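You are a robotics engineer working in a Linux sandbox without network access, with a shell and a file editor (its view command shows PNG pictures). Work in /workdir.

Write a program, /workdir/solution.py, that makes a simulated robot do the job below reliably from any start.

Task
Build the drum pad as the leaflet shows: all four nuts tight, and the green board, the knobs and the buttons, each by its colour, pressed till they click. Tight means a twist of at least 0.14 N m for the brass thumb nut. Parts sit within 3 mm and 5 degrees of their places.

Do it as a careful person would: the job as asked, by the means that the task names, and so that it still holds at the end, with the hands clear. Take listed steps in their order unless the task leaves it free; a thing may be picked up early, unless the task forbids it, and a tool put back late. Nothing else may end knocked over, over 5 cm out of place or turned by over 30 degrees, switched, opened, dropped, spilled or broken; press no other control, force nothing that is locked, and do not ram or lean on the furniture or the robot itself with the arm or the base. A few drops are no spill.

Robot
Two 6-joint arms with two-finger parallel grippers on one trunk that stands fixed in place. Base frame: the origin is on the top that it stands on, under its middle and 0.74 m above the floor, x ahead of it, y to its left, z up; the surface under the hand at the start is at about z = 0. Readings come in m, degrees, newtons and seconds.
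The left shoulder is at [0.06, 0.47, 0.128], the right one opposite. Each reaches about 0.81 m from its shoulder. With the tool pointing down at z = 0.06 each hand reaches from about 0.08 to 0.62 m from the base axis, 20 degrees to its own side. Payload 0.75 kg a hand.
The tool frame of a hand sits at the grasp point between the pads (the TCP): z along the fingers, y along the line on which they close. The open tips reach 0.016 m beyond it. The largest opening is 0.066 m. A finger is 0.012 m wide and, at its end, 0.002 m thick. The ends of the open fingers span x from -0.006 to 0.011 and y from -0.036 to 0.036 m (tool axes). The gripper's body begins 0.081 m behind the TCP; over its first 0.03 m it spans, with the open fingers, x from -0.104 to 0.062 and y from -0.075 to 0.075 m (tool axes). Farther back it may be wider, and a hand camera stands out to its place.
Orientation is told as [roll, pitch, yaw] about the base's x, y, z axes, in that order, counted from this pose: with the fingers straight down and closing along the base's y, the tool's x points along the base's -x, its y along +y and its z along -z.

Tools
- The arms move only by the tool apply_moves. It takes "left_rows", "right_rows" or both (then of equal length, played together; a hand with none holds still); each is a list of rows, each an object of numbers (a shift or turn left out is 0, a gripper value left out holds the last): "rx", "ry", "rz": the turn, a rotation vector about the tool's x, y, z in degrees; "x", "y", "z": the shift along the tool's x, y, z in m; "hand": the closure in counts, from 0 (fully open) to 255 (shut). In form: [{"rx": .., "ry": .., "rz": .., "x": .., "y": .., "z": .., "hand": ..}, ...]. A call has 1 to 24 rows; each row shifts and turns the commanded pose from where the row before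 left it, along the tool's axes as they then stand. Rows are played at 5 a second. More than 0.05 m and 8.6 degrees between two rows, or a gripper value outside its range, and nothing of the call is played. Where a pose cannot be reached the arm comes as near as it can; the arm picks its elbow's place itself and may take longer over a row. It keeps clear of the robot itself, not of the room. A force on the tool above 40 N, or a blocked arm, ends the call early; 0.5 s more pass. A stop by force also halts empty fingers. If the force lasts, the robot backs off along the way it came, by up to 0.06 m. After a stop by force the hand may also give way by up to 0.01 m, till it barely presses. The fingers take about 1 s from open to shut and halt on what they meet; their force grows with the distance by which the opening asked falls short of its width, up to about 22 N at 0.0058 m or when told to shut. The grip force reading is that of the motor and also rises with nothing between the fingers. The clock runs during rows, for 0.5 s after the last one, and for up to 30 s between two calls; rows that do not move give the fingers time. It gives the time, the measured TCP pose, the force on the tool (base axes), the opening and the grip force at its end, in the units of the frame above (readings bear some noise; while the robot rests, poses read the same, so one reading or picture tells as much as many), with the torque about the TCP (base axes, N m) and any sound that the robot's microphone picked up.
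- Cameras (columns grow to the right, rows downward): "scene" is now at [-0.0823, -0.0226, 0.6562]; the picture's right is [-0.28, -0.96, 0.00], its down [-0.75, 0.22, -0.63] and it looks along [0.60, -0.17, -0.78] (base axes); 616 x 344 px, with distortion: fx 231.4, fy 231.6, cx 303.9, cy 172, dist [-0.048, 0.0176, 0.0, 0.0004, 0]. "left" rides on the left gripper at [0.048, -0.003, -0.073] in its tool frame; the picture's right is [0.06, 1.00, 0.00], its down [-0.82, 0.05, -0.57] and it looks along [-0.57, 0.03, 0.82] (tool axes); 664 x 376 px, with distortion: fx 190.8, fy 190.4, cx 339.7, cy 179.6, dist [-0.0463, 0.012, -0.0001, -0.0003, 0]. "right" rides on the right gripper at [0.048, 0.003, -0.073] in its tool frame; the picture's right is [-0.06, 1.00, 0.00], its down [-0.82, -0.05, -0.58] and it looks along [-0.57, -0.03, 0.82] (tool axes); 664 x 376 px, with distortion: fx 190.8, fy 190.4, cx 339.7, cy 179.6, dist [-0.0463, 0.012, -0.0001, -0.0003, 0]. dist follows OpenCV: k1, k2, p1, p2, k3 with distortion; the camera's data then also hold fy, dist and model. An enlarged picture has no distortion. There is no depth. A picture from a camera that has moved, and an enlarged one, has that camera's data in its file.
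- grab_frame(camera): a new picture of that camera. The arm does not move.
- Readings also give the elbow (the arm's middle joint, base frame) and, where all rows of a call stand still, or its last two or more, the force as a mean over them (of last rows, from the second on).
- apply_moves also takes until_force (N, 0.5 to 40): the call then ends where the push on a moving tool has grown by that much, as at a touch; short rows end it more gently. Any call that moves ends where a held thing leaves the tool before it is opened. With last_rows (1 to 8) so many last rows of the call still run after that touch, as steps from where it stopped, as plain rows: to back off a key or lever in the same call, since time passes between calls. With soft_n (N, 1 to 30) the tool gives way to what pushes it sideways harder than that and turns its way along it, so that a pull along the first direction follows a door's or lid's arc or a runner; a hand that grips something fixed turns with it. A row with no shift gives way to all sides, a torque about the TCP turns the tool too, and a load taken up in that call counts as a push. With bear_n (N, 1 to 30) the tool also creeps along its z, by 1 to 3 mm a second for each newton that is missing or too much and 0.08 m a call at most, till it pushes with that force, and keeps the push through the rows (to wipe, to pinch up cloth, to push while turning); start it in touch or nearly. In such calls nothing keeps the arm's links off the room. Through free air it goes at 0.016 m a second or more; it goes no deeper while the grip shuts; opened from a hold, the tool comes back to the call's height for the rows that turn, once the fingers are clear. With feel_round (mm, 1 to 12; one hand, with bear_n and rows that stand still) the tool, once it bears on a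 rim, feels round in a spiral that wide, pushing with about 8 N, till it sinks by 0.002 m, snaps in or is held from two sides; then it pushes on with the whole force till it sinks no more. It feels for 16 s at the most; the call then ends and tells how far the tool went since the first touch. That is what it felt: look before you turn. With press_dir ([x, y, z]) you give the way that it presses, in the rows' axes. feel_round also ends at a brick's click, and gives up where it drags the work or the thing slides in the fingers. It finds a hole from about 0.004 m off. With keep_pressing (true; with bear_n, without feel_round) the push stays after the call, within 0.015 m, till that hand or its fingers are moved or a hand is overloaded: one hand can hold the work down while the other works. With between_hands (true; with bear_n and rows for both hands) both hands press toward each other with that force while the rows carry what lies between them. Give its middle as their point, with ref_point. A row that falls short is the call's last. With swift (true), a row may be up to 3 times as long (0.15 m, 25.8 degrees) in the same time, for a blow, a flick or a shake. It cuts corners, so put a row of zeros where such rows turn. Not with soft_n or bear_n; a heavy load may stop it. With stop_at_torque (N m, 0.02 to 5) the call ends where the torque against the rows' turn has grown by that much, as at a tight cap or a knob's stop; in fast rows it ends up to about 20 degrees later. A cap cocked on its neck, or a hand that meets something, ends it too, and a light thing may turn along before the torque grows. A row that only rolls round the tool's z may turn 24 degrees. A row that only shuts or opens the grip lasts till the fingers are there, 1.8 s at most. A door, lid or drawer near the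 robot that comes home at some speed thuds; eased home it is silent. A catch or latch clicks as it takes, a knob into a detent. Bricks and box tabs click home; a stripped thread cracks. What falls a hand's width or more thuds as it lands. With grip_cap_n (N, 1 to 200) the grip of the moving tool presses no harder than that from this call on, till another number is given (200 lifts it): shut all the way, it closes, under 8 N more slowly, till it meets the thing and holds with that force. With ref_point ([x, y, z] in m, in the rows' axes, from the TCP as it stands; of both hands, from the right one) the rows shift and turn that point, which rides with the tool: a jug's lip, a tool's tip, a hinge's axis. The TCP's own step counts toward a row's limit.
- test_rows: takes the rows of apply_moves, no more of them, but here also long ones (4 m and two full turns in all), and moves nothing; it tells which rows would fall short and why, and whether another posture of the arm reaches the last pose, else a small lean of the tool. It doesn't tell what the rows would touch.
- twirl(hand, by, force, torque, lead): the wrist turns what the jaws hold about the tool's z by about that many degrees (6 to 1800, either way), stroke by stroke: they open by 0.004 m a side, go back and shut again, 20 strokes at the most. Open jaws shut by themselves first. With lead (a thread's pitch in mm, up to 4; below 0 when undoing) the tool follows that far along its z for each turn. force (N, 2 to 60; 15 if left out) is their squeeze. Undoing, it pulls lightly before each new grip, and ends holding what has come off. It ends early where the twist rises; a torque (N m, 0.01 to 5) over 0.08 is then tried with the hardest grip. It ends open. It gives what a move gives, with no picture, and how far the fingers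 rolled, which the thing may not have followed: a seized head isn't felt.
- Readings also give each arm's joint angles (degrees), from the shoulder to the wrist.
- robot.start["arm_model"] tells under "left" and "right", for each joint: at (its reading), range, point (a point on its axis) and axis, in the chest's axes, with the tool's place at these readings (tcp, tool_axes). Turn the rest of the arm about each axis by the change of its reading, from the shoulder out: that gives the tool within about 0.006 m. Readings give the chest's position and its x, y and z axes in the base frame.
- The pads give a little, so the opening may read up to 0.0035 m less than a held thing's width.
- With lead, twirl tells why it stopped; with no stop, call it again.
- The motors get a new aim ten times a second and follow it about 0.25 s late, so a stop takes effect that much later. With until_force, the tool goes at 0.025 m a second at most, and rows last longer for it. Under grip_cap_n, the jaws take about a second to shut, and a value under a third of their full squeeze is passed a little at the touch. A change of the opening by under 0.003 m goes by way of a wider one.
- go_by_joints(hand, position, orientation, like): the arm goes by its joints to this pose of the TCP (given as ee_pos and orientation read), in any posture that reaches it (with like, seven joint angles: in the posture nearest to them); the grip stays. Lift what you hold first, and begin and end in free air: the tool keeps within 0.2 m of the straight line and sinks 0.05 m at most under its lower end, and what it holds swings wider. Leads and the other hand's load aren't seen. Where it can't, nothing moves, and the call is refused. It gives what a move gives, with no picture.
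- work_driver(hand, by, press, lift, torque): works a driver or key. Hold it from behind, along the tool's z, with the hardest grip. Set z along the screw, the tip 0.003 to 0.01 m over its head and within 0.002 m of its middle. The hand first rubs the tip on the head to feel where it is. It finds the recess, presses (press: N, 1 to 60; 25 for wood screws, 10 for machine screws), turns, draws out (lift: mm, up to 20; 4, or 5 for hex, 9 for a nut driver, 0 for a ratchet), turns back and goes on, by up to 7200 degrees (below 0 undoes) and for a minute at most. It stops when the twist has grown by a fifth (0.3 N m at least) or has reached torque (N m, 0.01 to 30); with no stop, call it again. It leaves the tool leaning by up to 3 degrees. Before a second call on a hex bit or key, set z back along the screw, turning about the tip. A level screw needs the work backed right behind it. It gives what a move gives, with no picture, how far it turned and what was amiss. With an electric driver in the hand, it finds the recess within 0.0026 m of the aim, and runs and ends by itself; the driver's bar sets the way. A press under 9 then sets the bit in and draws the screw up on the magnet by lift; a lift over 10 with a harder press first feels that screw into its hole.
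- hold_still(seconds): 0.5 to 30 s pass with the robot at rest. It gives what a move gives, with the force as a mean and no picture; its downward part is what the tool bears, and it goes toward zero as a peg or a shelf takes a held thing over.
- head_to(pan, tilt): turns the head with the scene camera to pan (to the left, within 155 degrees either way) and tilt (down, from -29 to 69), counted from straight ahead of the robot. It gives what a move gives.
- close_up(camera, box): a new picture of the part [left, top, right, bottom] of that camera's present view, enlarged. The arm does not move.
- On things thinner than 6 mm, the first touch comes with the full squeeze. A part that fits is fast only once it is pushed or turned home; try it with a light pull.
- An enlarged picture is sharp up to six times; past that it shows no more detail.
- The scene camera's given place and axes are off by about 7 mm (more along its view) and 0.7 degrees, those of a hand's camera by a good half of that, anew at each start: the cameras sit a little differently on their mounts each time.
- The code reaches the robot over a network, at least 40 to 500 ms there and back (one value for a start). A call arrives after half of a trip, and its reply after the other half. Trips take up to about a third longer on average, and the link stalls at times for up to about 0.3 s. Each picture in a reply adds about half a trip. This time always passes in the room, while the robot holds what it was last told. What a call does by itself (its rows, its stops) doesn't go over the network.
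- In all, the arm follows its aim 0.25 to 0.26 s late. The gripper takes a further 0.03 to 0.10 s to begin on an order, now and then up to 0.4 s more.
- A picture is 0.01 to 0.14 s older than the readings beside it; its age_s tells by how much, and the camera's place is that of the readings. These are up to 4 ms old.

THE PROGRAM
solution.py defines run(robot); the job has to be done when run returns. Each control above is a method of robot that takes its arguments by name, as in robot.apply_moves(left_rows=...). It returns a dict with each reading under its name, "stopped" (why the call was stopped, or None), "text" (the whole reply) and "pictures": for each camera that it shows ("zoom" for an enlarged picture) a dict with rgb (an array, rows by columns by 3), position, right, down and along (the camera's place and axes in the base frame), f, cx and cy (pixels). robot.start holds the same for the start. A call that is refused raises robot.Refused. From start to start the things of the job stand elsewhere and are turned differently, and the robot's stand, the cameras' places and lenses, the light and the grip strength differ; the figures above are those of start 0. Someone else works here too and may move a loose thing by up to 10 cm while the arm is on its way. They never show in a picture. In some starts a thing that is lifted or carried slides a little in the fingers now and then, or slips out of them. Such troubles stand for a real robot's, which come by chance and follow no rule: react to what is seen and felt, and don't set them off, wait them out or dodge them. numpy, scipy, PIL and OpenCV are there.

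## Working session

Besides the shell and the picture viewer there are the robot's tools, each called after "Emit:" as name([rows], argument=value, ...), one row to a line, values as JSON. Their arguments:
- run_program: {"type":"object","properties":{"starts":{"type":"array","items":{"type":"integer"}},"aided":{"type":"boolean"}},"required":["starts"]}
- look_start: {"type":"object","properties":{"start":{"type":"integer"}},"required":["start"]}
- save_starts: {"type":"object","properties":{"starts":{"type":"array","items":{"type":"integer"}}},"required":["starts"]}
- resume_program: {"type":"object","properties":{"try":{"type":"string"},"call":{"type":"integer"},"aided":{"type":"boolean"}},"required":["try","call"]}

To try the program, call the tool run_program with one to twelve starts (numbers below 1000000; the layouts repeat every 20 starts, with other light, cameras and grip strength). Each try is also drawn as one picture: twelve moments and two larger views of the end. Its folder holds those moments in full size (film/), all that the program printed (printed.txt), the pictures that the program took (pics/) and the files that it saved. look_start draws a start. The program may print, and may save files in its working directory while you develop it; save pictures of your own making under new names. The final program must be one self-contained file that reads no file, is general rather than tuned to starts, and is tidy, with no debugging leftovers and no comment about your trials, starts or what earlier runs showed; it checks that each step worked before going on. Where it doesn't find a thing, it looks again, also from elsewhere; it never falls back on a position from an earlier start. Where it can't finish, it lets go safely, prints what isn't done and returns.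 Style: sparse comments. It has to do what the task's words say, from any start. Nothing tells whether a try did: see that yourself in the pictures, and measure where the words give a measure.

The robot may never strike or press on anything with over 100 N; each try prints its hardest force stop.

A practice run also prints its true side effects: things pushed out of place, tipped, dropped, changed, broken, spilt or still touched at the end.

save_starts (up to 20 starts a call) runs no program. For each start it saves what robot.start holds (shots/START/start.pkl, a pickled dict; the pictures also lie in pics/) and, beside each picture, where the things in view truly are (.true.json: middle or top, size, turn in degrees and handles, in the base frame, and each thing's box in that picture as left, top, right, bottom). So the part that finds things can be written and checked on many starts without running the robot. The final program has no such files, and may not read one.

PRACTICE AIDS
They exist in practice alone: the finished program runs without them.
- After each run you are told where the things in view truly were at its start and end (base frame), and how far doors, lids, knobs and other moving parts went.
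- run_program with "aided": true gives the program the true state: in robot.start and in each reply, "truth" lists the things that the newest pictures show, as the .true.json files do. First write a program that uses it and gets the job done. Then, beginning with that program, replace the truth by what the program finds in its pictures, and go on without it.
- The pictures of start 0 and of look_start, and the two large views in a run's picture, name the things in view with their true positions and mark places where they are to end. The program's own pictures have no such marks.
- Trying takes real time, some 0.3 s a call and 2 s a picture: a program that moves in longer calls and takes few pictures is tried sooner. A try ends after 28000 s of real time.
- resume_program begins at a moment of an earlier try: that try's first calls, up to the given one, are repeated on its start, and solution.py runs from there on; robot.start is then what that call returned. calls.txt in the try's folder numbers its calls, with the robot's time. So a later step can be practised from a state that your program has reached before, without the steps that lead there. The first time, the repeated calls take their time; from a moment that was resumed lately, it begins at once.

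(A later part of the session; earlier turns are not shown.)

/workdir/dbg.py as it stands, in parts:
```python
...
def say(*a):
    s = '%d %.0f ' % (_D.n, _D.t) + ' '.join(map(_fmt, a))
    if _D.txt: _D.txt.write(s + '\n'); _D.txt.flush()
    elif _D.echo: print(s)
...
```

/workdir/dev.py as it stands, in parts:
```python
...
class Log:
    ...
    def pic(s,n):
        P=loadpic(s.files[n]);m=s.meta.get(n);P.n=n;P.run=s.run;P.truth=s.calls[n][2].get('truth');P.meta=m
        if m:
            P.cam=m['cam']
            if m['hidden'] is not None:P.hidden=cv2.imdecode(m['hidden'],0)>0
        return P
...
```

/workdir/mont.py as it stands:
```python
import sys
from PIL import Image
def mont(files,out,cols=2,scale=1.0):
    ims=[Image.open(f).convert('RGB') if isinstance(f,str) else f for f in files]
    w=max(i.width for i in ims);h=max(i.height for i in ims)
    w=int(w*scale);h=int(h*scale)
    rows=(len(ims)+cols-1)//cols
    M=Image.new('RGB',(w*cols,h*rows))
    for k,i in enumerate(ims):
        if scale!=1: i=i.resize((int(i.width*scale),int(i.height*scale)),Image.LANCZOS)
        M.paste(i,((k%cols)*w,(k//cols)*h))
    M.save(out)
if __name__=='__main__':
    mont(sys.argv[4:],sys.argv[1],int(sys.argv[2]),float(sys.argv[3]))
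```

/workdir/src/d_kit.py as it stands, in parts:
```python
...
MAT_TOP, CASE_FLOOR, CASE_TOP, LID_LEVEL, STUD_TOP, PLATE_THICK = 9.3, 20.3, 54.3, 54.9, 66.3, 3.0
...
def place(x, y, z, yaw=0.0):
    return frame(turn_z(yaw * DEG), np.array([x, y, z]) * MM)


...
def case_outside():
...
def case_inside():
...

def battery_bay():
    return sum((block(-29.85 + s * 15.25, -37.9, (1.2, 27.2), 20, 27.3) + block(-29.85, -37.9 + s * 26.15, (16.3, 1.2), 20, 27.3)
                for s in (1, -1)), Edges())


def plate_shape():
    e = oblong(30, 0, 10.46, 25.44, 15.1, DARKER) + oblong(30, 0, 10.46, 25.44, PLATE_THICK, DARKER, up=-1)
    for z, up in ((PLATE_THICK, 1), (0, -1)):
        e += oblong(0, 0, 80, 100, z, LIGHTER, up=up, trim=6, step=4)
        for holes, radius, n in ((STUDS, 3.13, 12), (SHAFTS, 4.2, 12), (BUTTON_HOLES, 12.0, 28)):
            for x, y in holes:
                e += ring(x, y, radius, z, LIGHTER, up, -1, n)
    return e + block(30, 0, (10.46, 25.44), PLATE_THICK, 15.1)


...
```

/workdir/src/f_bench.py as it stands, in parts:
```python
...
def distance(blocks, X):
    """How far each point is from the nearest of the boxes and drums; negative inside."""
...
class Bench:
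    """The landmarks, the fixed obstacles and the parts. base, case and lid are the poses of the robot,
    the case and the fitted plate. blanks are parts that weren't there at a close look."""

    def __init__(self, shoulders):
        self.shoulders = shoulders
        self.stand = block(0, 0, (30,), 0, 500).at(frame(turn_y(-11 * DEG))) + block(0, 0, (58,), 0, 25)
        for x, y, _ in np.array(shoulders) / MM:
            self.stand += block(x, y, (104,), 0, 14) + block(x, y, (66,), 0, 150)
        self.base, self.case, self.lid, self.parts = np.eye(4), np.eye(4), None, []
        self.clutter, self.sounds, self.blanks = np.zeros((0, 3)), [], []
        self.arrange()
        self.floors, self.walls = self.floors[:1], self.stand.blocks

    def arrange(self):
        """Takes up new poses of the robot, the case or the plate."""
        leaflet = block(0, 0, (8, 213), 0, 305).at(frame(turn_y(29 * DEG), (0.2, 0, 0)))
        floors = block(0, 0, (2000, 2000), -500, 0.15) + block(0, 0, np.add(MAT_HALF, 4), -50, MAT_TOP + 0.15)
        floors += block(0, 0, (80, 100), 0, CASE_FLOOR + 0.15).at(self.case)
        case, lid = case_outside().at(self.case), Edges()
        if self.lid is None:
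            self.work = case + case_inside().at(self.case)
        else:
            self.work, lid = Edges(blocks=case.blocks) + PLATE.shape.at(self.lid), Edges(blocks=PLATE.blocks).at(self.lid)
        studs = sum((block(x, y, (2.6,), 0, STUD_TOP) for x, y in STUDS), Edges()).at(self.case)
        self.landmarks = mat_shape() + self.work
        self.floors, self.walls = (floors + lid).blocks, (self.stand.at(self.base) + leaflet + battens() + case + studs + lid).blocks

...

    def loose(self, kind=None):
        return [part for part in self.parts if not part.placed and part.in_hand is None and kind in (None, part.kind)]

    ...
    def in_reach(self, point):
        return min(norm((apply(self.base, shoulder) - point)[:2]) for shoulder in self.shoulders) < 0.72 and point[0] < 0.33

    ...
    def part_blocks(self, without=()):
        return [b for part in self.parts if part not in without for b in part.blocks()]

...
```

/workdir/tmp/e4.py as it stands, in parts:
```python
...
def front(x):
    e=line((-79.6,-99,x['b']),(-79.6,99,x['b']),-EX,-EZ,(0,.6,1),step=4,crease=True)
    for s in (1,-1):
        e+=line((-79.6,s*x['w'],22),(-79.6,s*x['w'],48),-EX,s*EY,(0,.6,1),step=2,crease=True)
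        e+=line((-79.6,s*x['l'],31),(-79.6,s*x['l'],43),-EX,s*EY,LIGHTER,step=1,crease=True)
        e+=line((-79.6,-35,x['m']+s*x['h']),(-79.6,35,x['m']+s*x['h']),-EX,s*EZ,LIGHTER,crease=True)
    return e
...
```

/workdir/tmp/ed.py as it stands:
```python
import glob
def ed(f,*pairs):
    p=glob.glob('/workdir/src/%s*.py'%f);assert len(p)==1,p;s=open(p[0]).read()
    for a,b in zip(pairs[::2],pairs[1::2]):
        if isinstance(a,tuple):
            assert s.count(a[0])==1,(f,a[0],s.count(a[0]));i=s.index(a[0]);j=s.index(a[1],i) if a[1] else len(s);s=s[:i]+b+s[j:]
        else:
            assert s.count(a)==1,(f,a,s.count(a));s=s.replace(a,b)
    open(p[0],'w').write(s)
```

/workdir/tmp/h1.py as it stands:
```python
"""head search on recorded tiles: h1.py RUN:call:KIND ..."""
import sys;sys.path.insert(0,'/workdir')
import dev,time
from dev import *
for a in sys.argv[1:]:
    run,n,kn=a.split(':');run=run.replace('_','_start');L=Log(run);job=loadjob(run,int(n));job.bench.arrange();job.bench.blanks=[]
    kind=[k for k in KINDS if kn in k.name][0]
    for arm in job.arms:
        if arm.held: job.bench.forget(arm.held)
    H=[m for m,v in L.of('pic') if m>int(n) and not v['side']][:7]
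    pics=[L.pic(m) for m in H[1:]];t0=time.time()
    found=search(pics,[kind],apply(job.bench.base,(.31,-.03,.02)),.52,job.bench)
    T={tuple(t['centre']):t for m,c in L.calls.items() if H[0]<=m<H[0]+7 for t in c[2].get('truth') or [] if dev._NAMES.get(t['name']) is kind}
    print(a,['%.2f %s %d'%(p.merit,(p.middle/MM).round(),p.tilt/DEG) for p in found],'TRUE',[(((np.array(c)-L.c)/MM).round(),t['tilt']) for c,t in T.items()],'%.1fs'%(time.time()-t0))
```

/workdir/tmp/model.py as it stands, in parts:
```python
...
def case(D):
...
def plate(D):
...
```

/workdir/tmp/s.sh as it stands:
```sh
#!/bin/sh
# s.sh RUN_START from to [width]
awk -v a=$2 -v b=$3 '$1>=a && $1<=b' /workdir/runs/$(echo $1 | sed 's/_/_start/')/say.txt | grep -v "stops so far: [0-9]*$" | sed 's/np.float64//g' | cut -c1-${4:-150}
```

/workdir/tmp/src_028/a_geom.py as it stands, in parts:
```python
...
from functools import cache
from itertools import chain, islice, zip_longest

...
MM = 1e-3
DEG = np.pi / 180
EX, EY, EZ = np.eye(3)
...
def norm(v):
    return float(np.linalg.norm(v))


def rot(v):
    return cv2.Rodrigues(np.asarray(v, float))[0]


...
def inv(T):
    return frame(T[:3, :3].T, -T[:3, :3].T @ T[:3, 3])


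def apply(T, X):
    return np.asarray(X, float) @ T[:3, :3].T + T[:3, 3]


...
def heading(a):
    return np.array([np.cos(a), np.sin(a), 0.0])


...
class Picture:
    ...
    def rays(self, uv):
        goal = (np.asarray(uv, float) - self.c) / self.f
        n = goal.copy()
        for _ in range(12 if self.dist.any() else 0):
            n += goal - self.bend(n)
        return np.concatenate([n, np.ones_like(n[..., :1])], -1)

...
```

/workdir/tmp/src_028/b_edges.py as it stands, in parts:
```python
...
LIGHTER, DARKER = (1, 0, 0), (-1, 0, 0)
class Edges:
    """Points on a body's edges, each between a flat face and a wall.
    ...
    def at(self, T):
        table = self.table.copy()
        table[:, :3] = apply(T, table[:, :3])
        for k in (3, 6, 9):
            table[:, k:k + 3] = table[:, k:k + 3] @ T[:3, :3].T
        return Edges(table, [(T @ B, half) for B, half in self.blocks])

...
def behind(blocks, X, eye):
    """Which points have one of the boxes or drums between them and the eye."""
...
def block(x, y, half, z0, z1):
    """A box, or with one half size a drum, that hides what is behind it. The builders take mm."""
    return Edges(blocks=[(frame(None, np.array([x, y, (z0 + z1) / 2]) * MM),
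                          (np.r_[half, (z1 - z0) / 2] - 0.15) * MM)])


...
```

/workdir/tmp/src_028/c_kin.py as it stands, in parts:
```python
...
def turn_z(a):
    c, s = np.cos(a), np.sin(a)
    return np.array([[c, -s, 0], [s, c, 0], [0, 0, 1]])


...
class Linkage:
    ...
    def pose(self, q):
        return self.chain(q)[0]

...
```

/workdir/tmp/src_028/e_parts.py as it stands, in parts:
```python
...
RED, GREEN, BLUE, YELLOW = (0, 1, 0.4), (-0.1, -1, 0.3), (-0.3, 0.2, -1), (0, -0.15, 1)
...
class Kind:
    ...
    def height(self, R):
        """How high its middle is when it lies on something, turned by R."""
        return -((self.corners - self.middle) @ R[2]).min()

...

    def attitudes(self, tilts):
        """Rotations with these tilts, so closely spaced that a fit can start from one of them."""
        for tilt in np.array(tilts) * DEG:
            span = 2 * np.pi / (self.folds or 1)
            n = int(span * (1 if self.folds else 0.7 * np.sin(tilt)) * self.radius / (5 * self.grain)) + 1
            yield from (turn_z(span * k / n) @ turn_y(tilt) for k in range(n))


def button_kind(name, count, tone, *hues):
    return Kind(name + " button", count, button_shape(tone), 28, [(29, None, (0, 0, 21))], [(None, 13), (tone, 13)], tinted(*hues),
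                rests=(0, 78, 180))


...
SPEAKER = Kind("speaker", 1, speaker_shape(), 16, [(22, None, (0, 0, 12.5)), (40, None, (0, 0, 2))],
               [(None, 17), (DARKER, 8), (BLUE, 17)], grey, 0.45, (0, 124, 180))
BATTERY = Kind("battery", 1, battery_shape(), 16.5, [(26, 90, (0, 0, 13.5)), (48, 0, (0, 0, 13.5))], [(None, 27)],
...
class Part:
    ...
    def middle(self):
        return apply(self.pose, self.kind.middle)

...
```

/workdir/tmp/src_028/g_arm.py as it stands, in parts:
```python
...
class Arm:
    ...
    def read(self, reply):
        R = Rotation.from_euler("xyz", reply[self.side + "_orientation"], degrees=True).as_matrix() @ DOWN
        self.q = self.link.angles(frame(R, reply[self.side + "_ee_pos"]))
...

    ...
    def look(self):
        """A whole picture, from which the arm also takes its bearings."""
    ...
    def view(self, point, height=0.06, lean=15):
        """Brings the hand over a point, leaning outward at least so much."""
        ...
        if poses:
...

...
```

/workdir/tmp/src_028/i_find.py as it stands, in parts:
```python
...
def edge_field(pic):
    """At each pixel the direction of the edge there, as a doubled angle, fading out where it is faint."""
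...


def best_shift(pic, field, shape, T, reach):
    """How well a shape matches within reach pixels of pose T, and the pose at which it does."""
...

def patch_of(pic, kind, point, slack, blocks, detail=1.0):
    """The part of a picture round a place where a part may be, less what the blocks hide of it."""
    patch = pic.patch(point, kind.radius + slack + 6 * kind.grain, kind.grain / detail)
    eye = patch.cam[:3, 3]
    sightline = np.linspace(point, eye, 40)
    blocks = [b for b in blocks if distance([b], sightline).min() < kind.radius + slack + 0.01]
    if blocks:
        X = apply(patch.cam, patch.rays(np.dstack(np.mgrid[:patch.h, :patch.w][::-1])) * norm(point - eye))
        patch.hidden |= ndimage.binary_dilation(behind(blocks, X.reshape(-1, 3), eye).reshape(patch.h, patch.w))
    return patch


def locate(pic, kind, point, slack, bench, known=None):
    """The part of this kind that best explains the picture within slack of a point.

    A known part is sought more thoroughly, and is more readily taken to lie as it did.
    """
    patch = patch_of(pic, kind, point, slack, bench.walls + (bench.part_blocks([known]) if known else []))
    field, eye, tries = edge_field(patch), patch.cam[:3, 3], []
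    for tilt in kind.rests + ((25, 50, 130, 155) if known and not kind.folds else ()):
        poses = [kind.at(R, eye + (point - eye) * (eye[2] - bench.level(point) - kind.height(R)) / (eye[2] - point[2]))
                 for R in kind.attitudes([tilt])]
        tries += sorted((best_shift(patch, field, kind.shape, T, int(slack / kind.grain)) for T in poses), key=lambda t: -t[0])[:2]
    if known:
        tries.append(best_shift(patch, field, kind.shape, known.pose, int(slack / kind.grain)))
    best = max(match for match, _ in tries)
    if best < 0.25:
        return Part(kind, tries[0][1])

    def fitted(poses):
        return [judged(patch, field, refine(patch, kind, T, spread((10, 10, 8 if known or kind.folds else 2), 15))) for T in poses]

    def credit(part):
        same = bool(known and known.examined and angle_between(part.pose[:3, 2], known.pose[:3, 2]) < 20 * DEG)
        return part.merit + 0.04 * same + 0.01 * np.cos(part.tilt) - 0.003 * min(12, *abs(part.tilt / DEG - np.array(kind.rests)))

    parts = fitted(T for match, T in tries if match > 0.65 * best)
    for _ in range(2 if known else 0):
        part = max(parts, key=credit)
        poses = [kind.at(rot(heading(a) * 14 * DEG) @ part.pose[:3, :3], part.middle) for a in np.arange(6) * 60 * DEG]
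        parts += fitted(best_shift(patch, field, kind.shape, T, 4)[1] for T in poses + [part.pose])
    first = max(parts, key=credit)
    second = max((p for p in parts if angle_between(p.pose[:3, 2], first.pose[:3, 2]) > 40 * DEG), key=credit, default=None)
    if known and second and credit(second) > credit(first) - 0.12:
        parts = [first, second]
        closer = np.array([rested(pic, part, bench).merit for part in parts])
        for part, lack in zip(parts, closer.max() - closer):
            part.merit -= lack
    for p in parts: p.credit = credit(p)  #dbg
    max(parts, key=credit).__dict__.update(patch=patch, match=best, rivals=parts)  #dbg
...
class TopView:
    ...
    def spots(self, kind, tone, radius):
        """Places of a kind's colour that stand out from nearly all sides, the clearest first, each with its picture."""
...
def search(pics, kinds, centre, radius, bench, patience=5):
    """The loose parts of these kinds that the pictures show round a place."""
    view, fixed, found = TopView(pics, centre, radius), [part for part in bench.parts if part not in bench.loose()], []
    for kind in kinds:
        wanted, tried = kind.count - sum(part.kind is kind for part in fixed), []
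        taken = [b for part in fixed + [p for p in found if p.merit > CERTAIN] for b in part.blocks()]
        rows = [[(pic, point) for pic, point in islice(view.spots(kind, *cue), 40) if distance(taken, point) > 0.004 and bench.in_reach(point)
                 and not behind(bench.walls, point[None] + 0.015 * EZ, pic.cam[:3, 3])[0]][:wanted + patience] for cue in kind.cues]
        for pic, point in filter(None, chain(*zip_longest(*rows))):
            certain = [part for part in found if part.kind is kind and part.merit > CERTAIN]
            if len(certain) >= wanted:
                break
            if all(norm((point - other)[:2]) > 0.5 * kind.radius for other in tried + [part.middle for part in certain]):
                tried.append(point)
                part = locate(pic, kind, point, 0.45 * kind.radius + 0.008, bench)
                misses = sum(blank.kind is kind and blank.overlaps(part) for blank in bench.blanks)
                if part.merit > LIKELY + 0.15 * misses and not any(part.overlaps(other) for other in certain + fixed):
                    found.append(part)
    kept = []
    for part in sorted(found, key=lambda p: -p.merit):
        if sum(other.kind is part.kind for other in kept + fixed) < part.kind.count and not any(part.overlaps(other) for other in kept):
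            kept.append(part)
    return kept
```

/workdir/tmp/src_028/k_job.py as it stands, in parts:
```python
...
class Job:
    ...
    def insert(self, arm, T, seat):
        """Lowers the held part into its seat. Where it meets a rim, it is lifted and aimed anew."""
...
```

```bash
cd /workdir/tmp && echo "025_123:44:board 027_140:214:battery 027_141:230:plate 027_142:122:speaker 027_144:275:plate 027_146:252:plate 027_147:89:speaker 027_148:102:speaker 027_151:127:speaker 027_150:197:plate 027_150:45:board" > drops.txt; python3 h1.py $(cat drops.txt); cd ..; tmp/s.sh 027_144 276 301 170 | grep -v -E "look|creep"; tmp/s.sh 027_151 96 108 170 | grep -v -E "look|creep"; tmp/s.sh 027_151 162 200 170 | grep -v -E "look|creep";  tmp/s.sh 027_148 138 151 170 | grep -v -E "look|creep"; tmp/s.sh 027_140 215 304 170 | grep -v -E "look|creep"
```

```text
025_123:44:board ['0.67 [ 53. -33.  50.] 5'] TRUE [(array([ 37., -30.,  68.]), 11)] 0.6s
027_140:214:battery ['0.50 [114. -27.  27.] 87'] TRUE [(array([ 78., -23.,  63.]), 0)] 0.3s
027_141:230:plate [] TRUE [(array([ 0.,  0., 63.]), 0)] 4.9s
027_142:122:speaker [] TRUE [(array([ 34., -72.,  41.]), 55)] 1.2s
027_144:275:plate [] TRUE [(array([10., 51., 76.]), 13)] 5.0s
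027_146:252:plate [] TRUE [(array([ 13., 112.,  62.]), 27)] 5.7s
027_147:89:speaker [] TRUE [(array([ 56., -35.,  41.]), 93)] 1.3s
027_148:102:speaker [] TRUE [(array([20., 27., 41.]), 92)] 1.1s
027_151:127:speaker [] TRUE [(array([-4., 53., 33.]), 13)] 1.1s
027_150:197:plate [] TRUE [(array([ 19., 123.,  57.]), 24)] 7.0s
027_150:45:board ['0.74 [  93. -201.   34.] 0'] TRUE [(array([  96., -202.,   31.]), 0)] 0.5s
285 366 note
292 366 note
294 392 note plate 0.59 [-44.  52.  69.] 12,
294 392 grip plate 3.60 ('right', 0, 5, (4.71238898038469), (2.5), 0.012) [72.2 31.0 81.9 -0.7 48.7 -14.6]
297 396 note
297 396 examine plate 0.53 [-42.9 50.8 70.7] 12.44 ERR[-52.9 -0.2 -5.3] tilt 12/13 foot 40 False
297 396 grip plate 2.61 ('right', 0, 5, (4.71238898038469), (2.5), 0.012) [71.7 30.8 81.7 0.3 49.3 -15.2]
300 402 closed 0.00 [0.5 -0.2 0.9 -0.6 0.4 0.0]
300 402 TROUBLE the fingers missed the plate
300 402 ===== top plate 3
99 139   press 1.17 [-0.1 0.0 2.7] [1.7 2.5 1.2]
100 140   press 2.29 [-0.3 -1.0 2.7] [-2.5 -2.9 1.3]
101 141   press 2.99 [-0.9 -1.5 2.0] [-5.0 -5.5 1.2]
102 142   press 1.48 [-0.6 -1.0 1.9] [-2.7 -2.2 1.6]
103 144    > apply_moves heard: snap
103 144   press 3.05 [-0.2 -1.4 1.1] [-5.3 -6.9 2.7]
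104 145 ===== loudspeaker 0
107 147 note
107 147 examine speaker 0.60 [-33.9 33.5 38.4] 123.93 ERR[-156.9 60.5 21.4] tilt 123/0 foot 9 True
107 147 grip speaker inf None None
107 147 TROUBLE the speaker can't be reached
107 147 ===== loudspeaker 1
165 242 case 0.86 [0.0 0.0 0.0 0.0 -0.0 -0.0] 0.98 [-0.6 0.0 0.0 0.0 -0.0 -0.0]
171 242 note
172 242 case 0.87 [-0.0 -0.0 0.0 0.0 -0.0 0.0] 0.98 [-0.6 -0.0 0.0 0.0 -0.0 -0.0]
178 242 note
180 259 note
182 262 note speaker 0.42 [210.  97.  21.] 127,
186 273 note
186 273 examine speaker 0.46 [203.3 88.5 21.0] 67.52 ERR[207.3 35.5 -12.0] tilt 67/13 foot 20 False
186 273 grip speaker inf None None
186 273 TROUBLE the speaker can't be reached
186 273 ===== loudspeaker 4
190 284 case 0.86 [0.0 -0.0 0.0 0.0 -0.0 -0.0] 0.98 [-0.6 -0.0 0.0 0.0 -0.0 -0.0]
196 284 note
196 284 grip speaker inf None None
199 298 note
199 298 examine speaker 0.51 [202.2 78.8 21.2] 62.78 ERR[206.2 25.8 -11.8] tilt 62/13 foot 20 False
199 298 grip speaker inf None None
199 298 TROUBLE the speaker can't be reached
199 298 ===== loudspeaker 5
141 206 case 0.92 [-0.0 -0.0 0.0 0.0 -0.0 -0.0] 0.96 [-0.6 -0.1 0.0 0.0 -0.0 -0.1]
147 206 note
147 206 grip speaker inf None None
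150 215 note
150 215 examine speaker 0.62 [-34.7 47.4 34.8] 179.89 ERR[-54.7 20.4 -6.2] tilt 179/92 foot 13 True
150 215 grip speaker inf None None
150 215 TROUBLE the speaker can't be reached
150 215 ===== loudspeaker 3
218 284 case 0.82 [-0.0 -0.0 0.0 0.0 -0.0 -0.0] 0.97 [-0.5 -0.2 0.0 0.0 -0.0 -0.0]
224 284 note battery 0.50 [114. -27.  27.] 87,
227 294 note
227 294 examine battery 0.00 [114.1 -26.9 26.7] 87.49 ERR[35.1 -7.9 -38.3] tilt 87/25 foot 50 True
229 298 case 0.81 [0.0 0.0 0.0 0.0 -0.0 0.0] 0.97 [-0.5 -0.2 0.0 0.0 -0.0 -0.0]
235 298 note
237 307 note
239 309 note
241 312 note
243 315 note
245 318 note
248 326 note
250 329 note
252 332 note
252 332 TROUBLE no battery was found
252 332 ===== battery 3
256 339 case 0.81 [-0.0 -0.0 0.0 0.0 -0.0 -0.0] 0.98 [-0.5 -0.2 0.0 0.0 -0.0 -0.0]
262 339 note battery 0.51 [117. -26.  22.] 2,
262 339 grip battery 4.53 ('right', 1, 10, (0.0), (0.4), 0.012) [43.3 57.0 44.4 -5.0 65.4 36.7]
265 349 note
265 349 examine battery 0.00 [116.7 -26.3 22.3] 2.94 ERR[39.7 -5.3 -40.7] tilt 2/0 foot 55 True
267 353 case 0.81 [0.0 0.0 0.0 0.0 -0.0 0.0] 0.97 [-0.5 -0.1 0.0 0.0 -0.0 -0.0]
273 353 note
275 363 note
277 365 note
279 368 note
281 371 note
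283 374 note
286 382 note
288 385 note
290 388 note
290 388 TROUBLE no battery was found
290 388 ===== battery 4
294 395 case 0.81 [-0.0 -0.0 0.0 0.0 -0.0 -0.0] 0.98 [-0.5 -0.2 0.0 0.0 -0.0 -0.0]
300 395 note battery 0.51 [120. -27.  19.] 2,
300 395 grip battery 3.77 ('right', 0, 15, (1.5707963267948966), (0.3), 0.012) [36.8 59.5 40.9 15.1 68.6 -65.4]
303 405 note
303 405 examine battery 0.70 [107.7 -31.9 22.2] 88.11 ERR[-0.3 0.1 0.2] tilt 88/90 foot 9 True
303 405 grip battery inf None None
303 405 TROUBLE the battery can't be reached
303 405 ===== battery 5
```

```bash
cd /workdir/tmp && cat > mv.py <<'E'
import sys;sys.path.insert(0,'/workdir')
import dev
from dev import *
N=0
for d in sorted(glob.glob('/workdir/runs/0[12]*/say.txt')):
    run=d.split('/')[-2]
    if int(run[:3])<19 or int(run[:3])==27:continue
    rows=[l.split() for l in open(d)]
    ex=[r for r in rows if len(r)>4 and r[2]=='examine'];N+=len(ex)
    bad=[(r[0],' '.join(r[3:])) for r in ex if float([x for x in r[3:] if x[0].isdigit() or x[0]=='-'][0])<.39]
    for b in bad[:2]:print(run,b[0],b[1][:100])
print(N)
E
python3 mv.py
```

```text
020_start62 173 plate 0.00 [2.2 -1.0 63.5] 0.14 ERR[1.2 1.0 -5.5] tilt 0/4 foot 55 True
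020_start62 186 plate 0.00 [-1.7 2.2 65.0] 4.19 ERR[-2.7 4.2 -4.0] tilt 4/4 foot 55 True
020_start63 103 battery 0.00 [-290.0 -176.6 5.2] 3.60 ERR[52.0 -69.6 -2.8] tilt 3/0 foot 0 True
020_start65 113 battery 0.00 [183.9 -313.4 11.7] 14.78 ERR[311.9 -279.4 -5.3] tilt 14/0 foot 9 True
020_start69 73 speaker 0.00 [-4.4 -320.5 19.4] 0.58 ERR[-57.4 -21.5 2.4] tilt 0/0 foot 9 True
021_start82 444 nut 0.00 [-131.3 -112.9 15.5] 1.84 ERR[-17.3 -62.9 -0.5] tilt 1/0 foot 9 True
021_start83 616 nut 0.31 [-60.2 -130.2 44.4] 0.12 ERR[8.8 -18.2 23.4] tilt 0/125 foot 7 False
024_start102 98 knob 0.00 [22.4 -262.9 17.1] 2.87 ERR[45.4 -67.9 -0.9] tilt 2/0 foot 9 True
024_start104 122 knob 0.00 [3.3 -245.6 17.2] 1.53 ERR[-51.7 14.4 -0.8] tilt 1/0 foot 9 True
024_start113 175 knob 0.32 [47.9 -269.2 17.5] 2.16 ERR[33.9 -71.2 -0.5] tilt 2/0 foot 9 False
025_start123 176 battery 0.00 [-289.2 -177.1 2.7] 2.22 ERR[69.8 47.9 -5.3] tilt 2/0 foot 0 True
025_start125 858 knob 0.00 [-2.4 -260.8 20.6] 0.58 ERR[-48.4 29.2 2.6] tilt 0/0 foot 9 True
025_start129 69 speaker 0.00 [-5.3 -320.0 20.6] 0.85 ERR[-74.3 -63.0 3.6] tilt 0/0 foot 9 True
025_start139 588 yellow button 0.00 [-244.6 -232.5 17.5] 2.02 ERR[-23.6 -80.5 3.5] tilt 2/0 foot 0 True
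557
```

```bash
cd /workdir/tmp && python3 - <<'E'
from ed import ed
ed('d_kit',('def battery_bay():','def plate_shape'),'''def battery_bay():
    return sum((block(-29.85 + s * 15.25, -37.9, (1.2, 27.2), 20, 27.3) + block(-29.85, -37.9 + s * 26.15, (16.3, 1.2), 20, 27.3)
                for s in (1, -1)), Edges())


def speaker_ring():
    return sum((block(22.4, 0, (1.6, 6.5), 20, 26.4).at(place(-29.85, 40, 0, a)) for a in range(0, 360, 30)), Edges())


''')
ed('f_bench','''        case, lid = case_outside().at(self.case), Edges()
        if self.lid is None:
            self.work = case + case_inside().at(self.case)
''','''        case, lid, self.holders = case_outside().at(self.case), Edges(), []
        if self.lid is None:
            self.work, self.holders = case + case_inside().at(self.case), (battery_bay() + speaker_ring()).at(self.case).blocks
''','''    def loose(self, kind=None):''','''    def over_case(self, point, margin):
        return (np.abs(apply(inv(self.case), point)[:2]) < np.array([0.08, 0.1]) + margin).all()

    def loose(self, kind=None):''')
ed('i_find',('def locate(','    if known:\n        tries.append'),'''def perches(kind, point, eye, bench):
    """The heights on which a part may lie that is seen toward a point: what is under it, or up on the case."""
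    heights = [CASE_TOP * MM, 0.037] if bench.lid is None else [bench.level(bench.lid[:3, 3])]
    places = [eye + (point - eye) * (eye[2] - z - kind.middle[2]) / (eye[2] - point[2]) for z in heights]
    return {bench.level(point)} | {z for z, there in zip(heights, places) if bench.over_case(there, 0.5 * kind.radius)}


def locate(pic, kind, point, slack, bench, known=None):
    """The part of this kind that best explains the picture within slack of a point.

    A known part is sought more thoroughly, and is more readily taken to lie as it did.
    """
    patch = patch_of(pic, kind, point, slack, bench.walls + bench.holders + (bench.part_blocks([known]) if known else []))
    field, eye, reach, tries = edge_field(patch), patch.cam[:3, 3], int(slack / kind.grain), []
    levels = perches(kind, point, eye, bench)
    askew = len(levels) > 1 and bench.lid is None
    for level, tilt in product(levels, kind.rests + ((25, 50, 90, 130, 155) if (known or askew) and not kind.folds else ())):
        poses = [kind.at(R, eye + (point - eye) * (eye[2] - level - kind.height(R)) / (eye[2] - point[2])) for R in kind.attitudes([tilt])]
        tries += sorted((best_shift(patch, field, kind.shape, T, reach) for T in poses), key=lambda t: -t[0])[:2]
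    for _ in range(2 if askew and kind.folds else 0):
        poses = [P for _, T in sorted(tries, key=lambda t: -t[0])[:4] for P in kind.tipped(T, 12 * DEG)]
        tries += sorted((best_shift(patch, field, kind.shape, T, reach) for T in poses), key=lambda t: -t[0])[:3]
''','known.pose, int(slack / kind.grain)))','known.pose, reach))',
'''        part = max(parts, key=credit)
        poses = [kind.at(rot(heading(a) * 14 * DEG) @ part.pose[:3, :3], part.middle) for a in np.arange(6) * 60 * DEG]
        parts += fitted(best_shift(patch, field, kind.shape, T, 4)[1] for T in poses + [part.pose])
''','''        pose = max(parts, key=credit).pose
        parts += fitted(best_shift(patch, field, kind.shape, T, 4)[1] for T in kind.tipped(pose, 14 * DEG) + [pose])
''')
ed('a_geom','chain, islice, zip_longest','chain, islice, product, zip_longest')
ed('e_parts','''    def attitudes(self''','''    def tipped(self, T, angle):
        return [self.at(rot(heading(a) * angle) @ T[:3, :3], apply(T, self.middle)) for a in np.arange(6) * 60 * DEG]

    def attitudes(self''','[(None, 17), (DARKER, 8), (BLUE, 17)]','[(None, 17), (DARKER, 8), (BLUE, 17), (LIGHTER, 15)]')
E
python3 h1.py $(cat drops.txt)
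```

```text
025_123:44:board ['0.72 [ 40. -30.  64.] 11'] TRUE [(array([ 37., -30.,  68.]), 11)] 0.8s
027_140:214:battery ['0.69 [ 74. -23.  67.] 0'] TRUE [(array([ 78., -23.,  63.]), 0)] 0.5s
027_141:230:plate ['0.86 [-1.  1. 64.] 0'] TRUE [(array([ 0.,  0., 63.]), 0)] 2.5s
027_142:122:speaker ['0.41 [-2. -8. 65.] 57'] TRUE [(array([ 34., -72.,  41.]), 55)] 1.8s
027_144:275:plate ['0.86 [10. 51. 75.] 12'] TRUE [(array([10., 51., 76.]), 13)] 2.2s
027_146:252:plate [] TRUE [(array([ 13., 112.,  62.]), 27)] 8.0s
027_147:89:speaker ['0.44 [10.  3. 50.] 58'] TRUE [(array([ 56., -35.,  41.]), 93)] 1.8s
027_148:102:speaker [] TRUE [(array([20., 27., 41.]), 92)] 1.7s
027_151:127:speaker ['0.64 [-7. 53. 37.] 13'] TRUE [(array([-4., 53., 33.]), 13)] 1.0s
027_150:197:plate ['0.79 [ 17. 123.  59.] 24'] TRUE [(array([ 19., 123.,  57.]), 24)] 2.4s
027_150:45:board ['0.74 [  93. -201.   34.] 0'] TRUE [(array([  96., -202.,   31.]), 0)] 0.4s
```

```bash
cd /workdir/tmp && cat > h2.py <<'E'
import sys;sys.path.insert(0,'/workdir')
import dev
_l=dev.locate
def loc(pic,kind,point,*a):
    p=_l(pic,kind,point,*a);print('   ',pic.n,(point/1e-3).round(),'->',round(p.merit,2),(p.middle/1e-3).round(),round(p.tilt/dev.DEG),round(getattr(p,'match',0),2));return p
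dev.locate=loc
exec(open('h1.py').read())
E
python3 h2.py 027_146:252:plate 027_148:102:speaker 027_142:122:speaker
```

```text
    262 [-20. 442.  20.] -> 0.29 [-55. 457.  -7.] 10 0.36
    260 [ 81. 129.  20.] -> 0.34 [ 65. 108.  36.] 5 0.31
    259 [  52. -595.   20.] -> 0.0 [  50. -556.  -45.] 0 0
    260 [-60. 122.  20.] -> 0.28 [ 59. 107.  44.] 5 0.28
    259 [   9. -235.   20.] -> 0.0 [  54. -223.   43.] 0 0
    261 [-229. -202.   20.] -> 0.0 [-237. -137.  -13.] 0 0
    259 [ -27. -498.   20.] -> 0.0 [ -22. -499.    0.] 0 0
027_146:252:plate [] TRUE [(array([ 13., 112.,  62.]), 27)] 7.5s
    109 [  61. -153.   20.] -> 0.27 [  56. -164.   22.] 127 0.31
    110 [ -2. 277.  20.] -> 0.22 [  2. 282.  20.] 175 0.32
    111 [-155. -336.   20.] -> 0.16 [-159. -340.   22.] 122 0.41
    109 [ -44. -462.   20.] -> 0.36 [ -56. -478.    9.] 133 0.39
    109 [   3. -246.   20.] -> 0.26 [   2. -242.   21.] 124 0.32
    110 [ -2. 189.  20.] -> 0.24 [ -5. 188.  14.] 4 0.34
    107 [ 252. -596.   20.] -> 0.25 [ 257. -604.   16.] 129 0.42
    110 [ -2. 234.  20.] -> 0.24 [  9. 231.  30.] 125 0.31
    110 [136. 438.  20.] -> 0.23 [147. 438.  -1.] 177 0.37
    109 [-105. -232.   20.] -> 0.17 [-105. -232.   16.] 9 0.47
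    109 [ -36. -128.   20.] -> 0.25 [ -38. -124.   15.] 7 0.31
    110 [-45. 277.  20.] -> 0.23 [-55. 273.  15.] 125 0.32
    107 [ 208. -596.   20.] -> 0.18 [ 219. -601.   17.] 122 0.36
    109 [ -54. -308.   20.] -> 0.17 [ -53. -307.   16.] 1 0.48
    110 [-45. 234.  20.] -> 0.22 [-46. 232.  14.] 5 0.33
    112 [-141.  441.   20.] -> 0.29 [-126.  462.   21.] 176 0.38
    110 [54. -2. 20.] -> 0.43 [32.  2. 25.] 128 0.42
    109 [ -40. -401.   20.] -> 0.27 [ -46. -418.   12.] 131 0.38
    110 [-45. 189.  20.] -> 0.24 [-47. 188.  15.] 4 0.35
    109 [ -22. -570.   20.] -> 0.18 [ -10. -566.   11.] 125 0.37
027_148:102:speaker [] TRUE [(array([20., 27., 41.]), 92)] 1.6s
    129 [  21. -263.   20.] -> 0.28 [  16. -263.   22.] 126 0.33
    130 [ -3. 277.  20.] -> 0.22 [  2. 281.  20.] 176 0.32
    127 [ 208. -259.   20.] -> 0.21 [ 224. -257.    8.] 170 0.3
    129 [ -44. -465.   20.] -> 0.3 [ -35. -475.   11.] 174 0.39
    129 [   3. -177.   20.] -> 0.26 [  -1. -177.   22.] 126 0.32
    130 [-44. 279.  20.] -> 0.23 [-41. 282.  19.] 178 0.31
    127 [ 255. -598.   20.] -> 0.18 [ 259. -606.   14.] 129 0.37
    130 [53.  3. 20.] -> 0.41 [-2. -8. 65.] 58 0.44
    129 [ -33. -468.   20.] -> 0.3 [ -30. -487.   20.] 121 0.36
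    130 [ -3. 234.  20.] -> 0.25 [  9. 231.  30.] 126 0.33
    129 [  53. -598.   20.] -> 0.15 [  58. -606.   17.] 131 0.28
    131 [-138. -277.   20.] -> 0.11 [-138. -279.   17.] 6 0.47
    127 [ 233. -259.   20.] -> 0.2 [ 237. -261.   -4.] 169 0.3
    130 [-44. 234.  20.] -> 0.22 [-55. 230.  16.] 126 0.32
    129 [ 161. -598.   20.] -> 0.21 [ 164. -605.   14.] 133 0.37
    129 [ -23. -569.   20.] -> 0.1 [  -8. -565.   12.] 123 0.34
    129 [ -41. -400.   20.] -> 0.14 [ -52. -417.   12.] 123 0.37
    130 [ -3. 189.  20.] -> 0.24 [  2. 192.  20.] 179 0.33
    127 [ 208. -598.   20.] -> 0.12 [ 222. -601.   16.] 127 0.44
    129 [ -51. -306.   20.] -> 0.13 [ -53. -307.   15.] 1 0.48
    130 [139. 439.  20.] -> 0.18 [135. 458.  15.] 128 0.34
    130 [-46. 189.  20.] -> 0.24 [-41. 192.  20.] 178 0.35
    129 [-131. -328.   20.] -> 0.08 [-128. -340.   22.] 3 0.41
    132 [-170.  425.   20.] -> 0.2 [-148.  434.   13.] 178 0.27
027_142:122:speaker ['0.41 [-2. -8. 65.] 57'] TRUE [(array([ 34., -72.,  41.]), 55)] 1.7s
```

```bash
cd /workdir/tmp && cp src_028/i_find.py ../src/i_find.py && python3 - <<'E'
from ed import ed
ed('a_geom','chain, islice, product, zip_longest','chain, islice, zip_longest')
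ed('e_parts',('    def attitudes(self','\n\ndef button_kind'),'''    def attitudes(self, tilt):
        """Rotations with a tilt in degrees, so closely spaced that a fit can start from one of them."""
        span = 2 * np.pi / (self.folds or 1)
        n = int(span * (1 if self.folds else 0.7 * np.sin(tilt * DEG)) * self.radius / (5 * self.grain)) + 1
        axes = [heading(a * DEG) for a in range(0, 360, 60)] if self.folds and tilt not in self.rests else [EY]
        return [turn_z(span * k / n) @ rot(axis * tilt * DEG) for k in range(n) for axis in axes]
''')
ed('f_bench','''    the case and the fitted plate. blanks are parts that weren't there at a close look."""''',
'''    the case and the fitted plate. blanks are parts that weren't there at a close look. strayed is the
    kind of a part that may have come to lie anywhere, also in or on the case."""''',
'''        self.clutter, self.sounds, self.blanks = np.zeros((0, 3)), [], []''','''        self.clutter, self.sounds, self.blanks, self.strayed = np.zeros((0, 3)), [], [], None''')
ed('i_find',('def patch_of(','    if known:\n        tries.append'),'''def patch_of(pic, kind, point, slack, blocks, detail=1.0, decoys=()):
    """The part of a picture round a place where a part may be, less the decoys and the blocks in front."""
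    patch = pic.patch(point, kind.radius + slack + 6 * kind.grain, kind.grain / detail)
    eye = patch.cam[:3, 3]
    for masks, depth in (([b for b in blocks if b[0][2, 3] + b[1][-1] > point[2]], 1), (decoys, 2)):
        sightline = np.linspace(eye, eye + depth * (point - eye), 40 * depth)
        masks = [b for b in masks if distance([b], sightline).min() < kind.radius + slack + 0.01]
        if masks:
            X = apply(patch.cam, patch.rays(np.dstack(np.mgrid[:patch.h, :patch.w][::-1])) * depth * norm(point - eye))
            patch.hidden |= ndimage.binary_dilation(behind(masks, X.reshape(-1, 3), eye).reshape(patch.h, patch.w))
    return patch


def at_height(eye, point, z):
    return eye + (point - eye) * (eye[2] - z) / (eye[2] - point[2])


def perches(kind, point, eye, bench):
    """The places where a part may be that is seen toward a point."""
    levels = np.array([30, 42, CASE_TOP] if bench.lid is None else [49, 58]) * MM if kind is bench.strayed else []
    places = [at_height(eye, point, level + kind.middle[2]) for level in levels]
    places = [point] + [there for there in places if bench.over_case(there, 0.5 * kind.radius)]
    return [there for there in places if not behind(bench.walls, there[None] + 0.015 * EZ, eye)[0]]


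def locate(pic, kind, point, slack, bench, known=None):
    """The part of this kind that best explains the picture within slack of a point.

    A known part is sought more thoroughly, and is more readily taken to lie as it did.
    On the case a part may lie at any tilt and height.
    """
    perched = kind is bench.strayed and bench.over_case(point, 0.5 * kind.radius)
    decoys = [] if known else bench.holders + bench.part_blocks(bench.loose())
    patch = patch_of(pic, kind, point, slack, bench.walls + (bench.part_blocks([known]) if known else []), decoys=decoys)
    field, eye, reach, tries = edge_field(patch), patch.cam[:3, 3], int(slack / kind.grain), []
    slants = (20,) * perched if kind.folds else (25, 50, 130, 155) * (perched or bool(known))
    for tilt in kind.rests + slants:
        poses = [kind.at(R, point if perched else at_height(eye, point, bench.level(point) + kind.height(R))) for R in kind.attitudes(tilt)]
        tries += sorted((best_shift(patch, field, kind.shape, T, reach) for T in poses), key=lambda t: -t[0])[:2]
''','known.pose, int(slack / kind.grain)))','known.pose, reach))',
'''    for _ in range(2 if known else 0):
        part = max(parts, key=credit)
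        poses = [kind.at(rot(heading(a) * 14 * DEG) @ part.pose[:3, :3], part.middle) for a in np.arange(6) * 60 * DEG]
        parts += fitted(best_shift(patch, field, kind.shape, T, 4)[1] for T in poses + [part.pose])
''','''    for _ in range(2 if known else perched):
        pose = max(parts, key=credit).pose
        parts += fitted(best_shift(patch, field, kind.shape, T, 4)[1] for T in kind.tipped(pose, 14 * DEG) + [pose])
''',
('        rows = [[(pic, point)','        for pic, point in filter'),'''        spots = [[(pic, point, perches(kind, point, pic.cam[:3, 3], bench)) for pic, point in islice(view.spots(kind, *cue), 40)]
                 for cue in kind.cues]
        rows = [[spot for spot in row if spot[2] and distance(taken, np.array(spot[2])).min() > 0.004 and bench.in_reach(spot[1])]
                [:wanted + patience] for row in spots]
''','for pic, point in filter','for pic, point, places in filter',
'''part = locate(pic, kind, point, 0.45 * kind.radius + 0.008, bench)''','''part = max((locate(pic, kind, there, 0.45 * kind.radius + 0.008, bench) for there in places), key=lambda p: p.merit)''')
ed('f_bench','''        return (np.abs(apply(inv(self.case), point)[:2]) < np.array([0.08, 0.1]) + margin).all()''','''        return all(np.abs(apply(inv(self.case), point)[:2]) < np.array([0.08, 0.1]) + margin)''')
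E
sed -i 's/^    for arm in job.arms:/    job.bench.strayed=kind\n    for arm in job.arms:/' h1.py
echo "027_140:99:speaker 027_140:140:speaker 027_144:118:speaker 027_146:124:speaker 027_144:179:battery 027_144:213:battery 027_154:163:battery 027_140:47:board 027_141:51:board 027_150:66:board 027_151:47:board" >> drops.txt; python3 h1.py $(cat drops.txt)
```

```text
025_123:44:board ['0.75 [ 38. -30.  68.] 10'] TRUE [(array([ 37., -30.,  68.]), 11)] 4.0s
027_140:214:battery ['0.76 [ 78. -23.  63.] 1'] TRUE [(array([ 78., -23.,  63.]), 0)] 0.6s
027_141:230:plate ['0.86 [ 1.  1. 61.] 0'] TRUE [(array([ 0.,  0., 63.]), 0)] 12.1s
027_142:122:speaker [] TRUE [(array([ 34., -72.,  41.]), 55)] 1.4s
027_144:275:plate ['0.85 [ 9. 51. 77.] 12'] TRUE [(array([10., 51., 76.]), 13)] 15.4s
027_146:252:plate ['0.80 [ 12. 111.  63.] 27'] TRUE [(array([ 13., 112.,  62.]), 27)] 8.4s
027_147:89:speaker [] TRUE [(array([ 56., -35.,  41.]), 93)] 1.7s
027_148:102:speaker [] TRUE [(array([20., 27., 41.]), 92)] 1.3s
027_151:127:speaker ['0.65 [-8. 53. 39.] 13'] TRUE [(array([-4., 53., 33.]), 13)] 1.3s
027_150:197:plate ['0.79 [ 17. 122.  60.] 24'] TRUE [(array([ 19., 123.,  57.]), 24)] 13.2s
027_150:45:board ['0.74 [  93. -201.   34.] 0'] TRUE [(array([  96., -202.,   31.]), 0)] 0.4s
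027_140:99:speaker ['0.65 [-32.  41.  39.] 8'] TRUE [(array([-27.,  41.,  32.]), 9)] 1.3s
027_140:140:speaker ['0.64 [-24.  41.  21.] 1'] TRUE [(array([-30.,  41.,  29.]), 0)] 1.7s
027_144:118:speaker ['0.62 [-25.  40.  20.] 0'] TRUE [(array([-30.,  40.,  29.]), 0)] 1.2s
027_146:124:speaker ['0.60 [-28.  40.  25.] 1'] TRUE [(array([-30.,  39.,  29.]), 0)] 1.3s
027_144:179:battery ['0.67 [-32. -38.  33.] 2'] TRUE [(array([-30., -38.,  29.]), 0)] 1.0s
027_144:213:battery ['0.67 [-31. -38.  31.] 3'] TRUE [(array([-30., -38.,  29.]), 0)] 1.0s
027_154:163:battery ['0.64 [-33. -38.  34.] 0'] TRUE [(array([-30., -38.,  29.]), 0)] 1.0s
027_140:47:board ['0.77 [36. -0. 50.] 0'] TRUE [(array([36.,  0., 50.]), 0)] 3.8s
027_141:51:board ['0.77 [37.  3. 55.] 1'] TRUE [(array([36.,  3., 57.]), 0)] 4.0s
027_150:66:board ['0.74 [ 6. -4. 48.] 12'] TRUE [(array([ 8., -4., 46.]), 12)] 4.0s
027_151:47:board ['0.75 [35. -0. 52.] 0'] TRUE [(array([36.,  0., 50.]), 0)] 4.2s
```

```bash
cd /workdir/tmp && sed -e 's/^    found=search.*/    found=search([L.pic(H[0])],[kind],np.array([.01,0,.02]),.13,job.bench);dev._D.echo=True;[best_grip(job.arms,p,SEATS[1]) for p in found]/' h1.py > h3.py && sed -e 's/h1.py/h3.py/' h2.py > h4.py && python3 h4.py 027_148:102:speaker 027_142:122:speaker 027_147:89:speaker 027_151:127:speaker | awk '!/->/ || $0 ~ /-> 0\.(3[3-9]|[4-9])/'
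```

```text
    106 [-86. -79.  38.] -> 0.36 [-81. -86.  39.] 149 0.33
    106 [-83.  86.  38.] -> 0.34 [-81.  84.  39.] 147 0.35
    106 [-85. -91.  38.] -> 0.35 [-81. -86.  40.] 149 0.32
027_148:102:speaker [] TRUE [(array([20., 27., 41.]), 92)] 4.9s
    126 [ 45. -61.  62.] -> 0.35 [ 27. -74.  49.] 150 0.42
    126 [ 61. -23.  38.] -> 0.34 [ 52. -38.  31.] 54 0.31
    126 [  6. -80.  38.] -> 0.37 [ 23. -84.  48.] 122 0.28
    126 [ -2. -80.  50.] -> 0.38 [ 13. -70.  60.] 159 0.3
    126 [-11. -79.  62.] -> 0.41 [  4. -69.  72.] 161 0.33
    126 [-86. -78.  38.] -> 0.35 [-82. -87.  40.] 146 0.34
    126 [ 49. -85.  50.] -> 0.45 [ 35. -72.  40.] 53 0.3
    126 [ 40. -84.  62.] -> 0.49 [ 27. -72.  51.] 51 0.36
    126 [ 41. -63.  20.] -> 0.35 [ 50. -77.  23.] 131 0.31
    126 [ 27. -63.  38.] -> 0.48 [ 33. -73.  43.] 52 0.43
    126 [ 19. -63.  50.] -> 0.48 [ 25. -72.  54.] 50 0.46
    126 [  9. -62.  62.] -> 0.44 [ 15. -71.  66.] 49 0.44
    126 [-90.  79.  38.] -> 0.39 [-83.  84.  43.] 146 0.4
    126 [-81.  89.  38.] -> 0.34 [-81.  86.  38.] 126 0.4
    126 [-88.  87.  50.] -> 0.35 [-79.  86.  55.] 127 0.38
0 0 grip speaker 5.50 ('left', 0, -15, np.float64(0.0), np.float64(2.0), 0.012) [-48.2 45.0 68.3 -38.4 48.2 75.8]
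027_142:122:speaker ['0.49 [ 27. -72.  51.] 51'] TRUE [(array([ 34., -72.,  41.]), 55)] 7.8s
    93 [19. 56. 20.] -> 0.37 [27. 37. 20.] 55 0.26
    93 [ 6. 52. 38.] -> 0.38 [15. 33. 38.] 55 0.26
    93 [-2. 50. 50.] -> 0.38 [ 5. 32. 51.] 54 0.26
    93 [-11.  48.  62.] -> 0.38 [-4. 30. 63.] 54 0.25
    93 [-81.  89.  38.] -> 0.38 [-80.  85.  38.] 147 0.39
    93 [-88.  86.  50.] -> 0.38 [-79.  86.  55.] 128 0.37
    93 [-90.  79.  38.] -> 0.42 [-82.  84.  41.] 148 0.38
    93 [ 43. -40.  38.] -> 0.51 [ 53. -36.  45.] 92 0.46
    93 [ 34. -41.  50.] -> 0.53 [ 43. -37.  56.] 92 0.47
    93 [ 24. -41.  62.] -> 0.53 [ 33. -37.  68.] 89 0.49
0 0 grip speaker 16.06 ('right', 1, -45, np.float64(-0.0), np.float64(10.4), 0.012) [70.8 47.3 65.4 -51.4 55.9 89.4]
027_147:89:speaker ['0.53 [ 33. -37.  68.] 89'] TRUE [(array([ 56., -35.,  41.]), 93)] 9.4s
    131 [-1. 52. 20.] -> 0.65 [ 3. 53. 24.] 13 0.52
    131 [-13.  52.  38.] -> 0.68 [-8. 53. 39.] 14 0.46
    131 [-21.  52.  50.] -> 0.64 [-17.  52.  51.] 15 0.43
    131 [-30.  52.  62.] -> 0.56 [-25.  52.  62.] 16 0.44
0 0 grip speaker 1.27 ('right', 0, 10, np.float64(0.0), np.float64(0.1), 0.012) [57.6 55.6 43.5 6.7 80.6 27.7]
027_151:127:speaker ['0.68 [-8. 53. 39.] 13'] TRUE [(array([-4., 53., 33.]), 13)] 1.7s
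```

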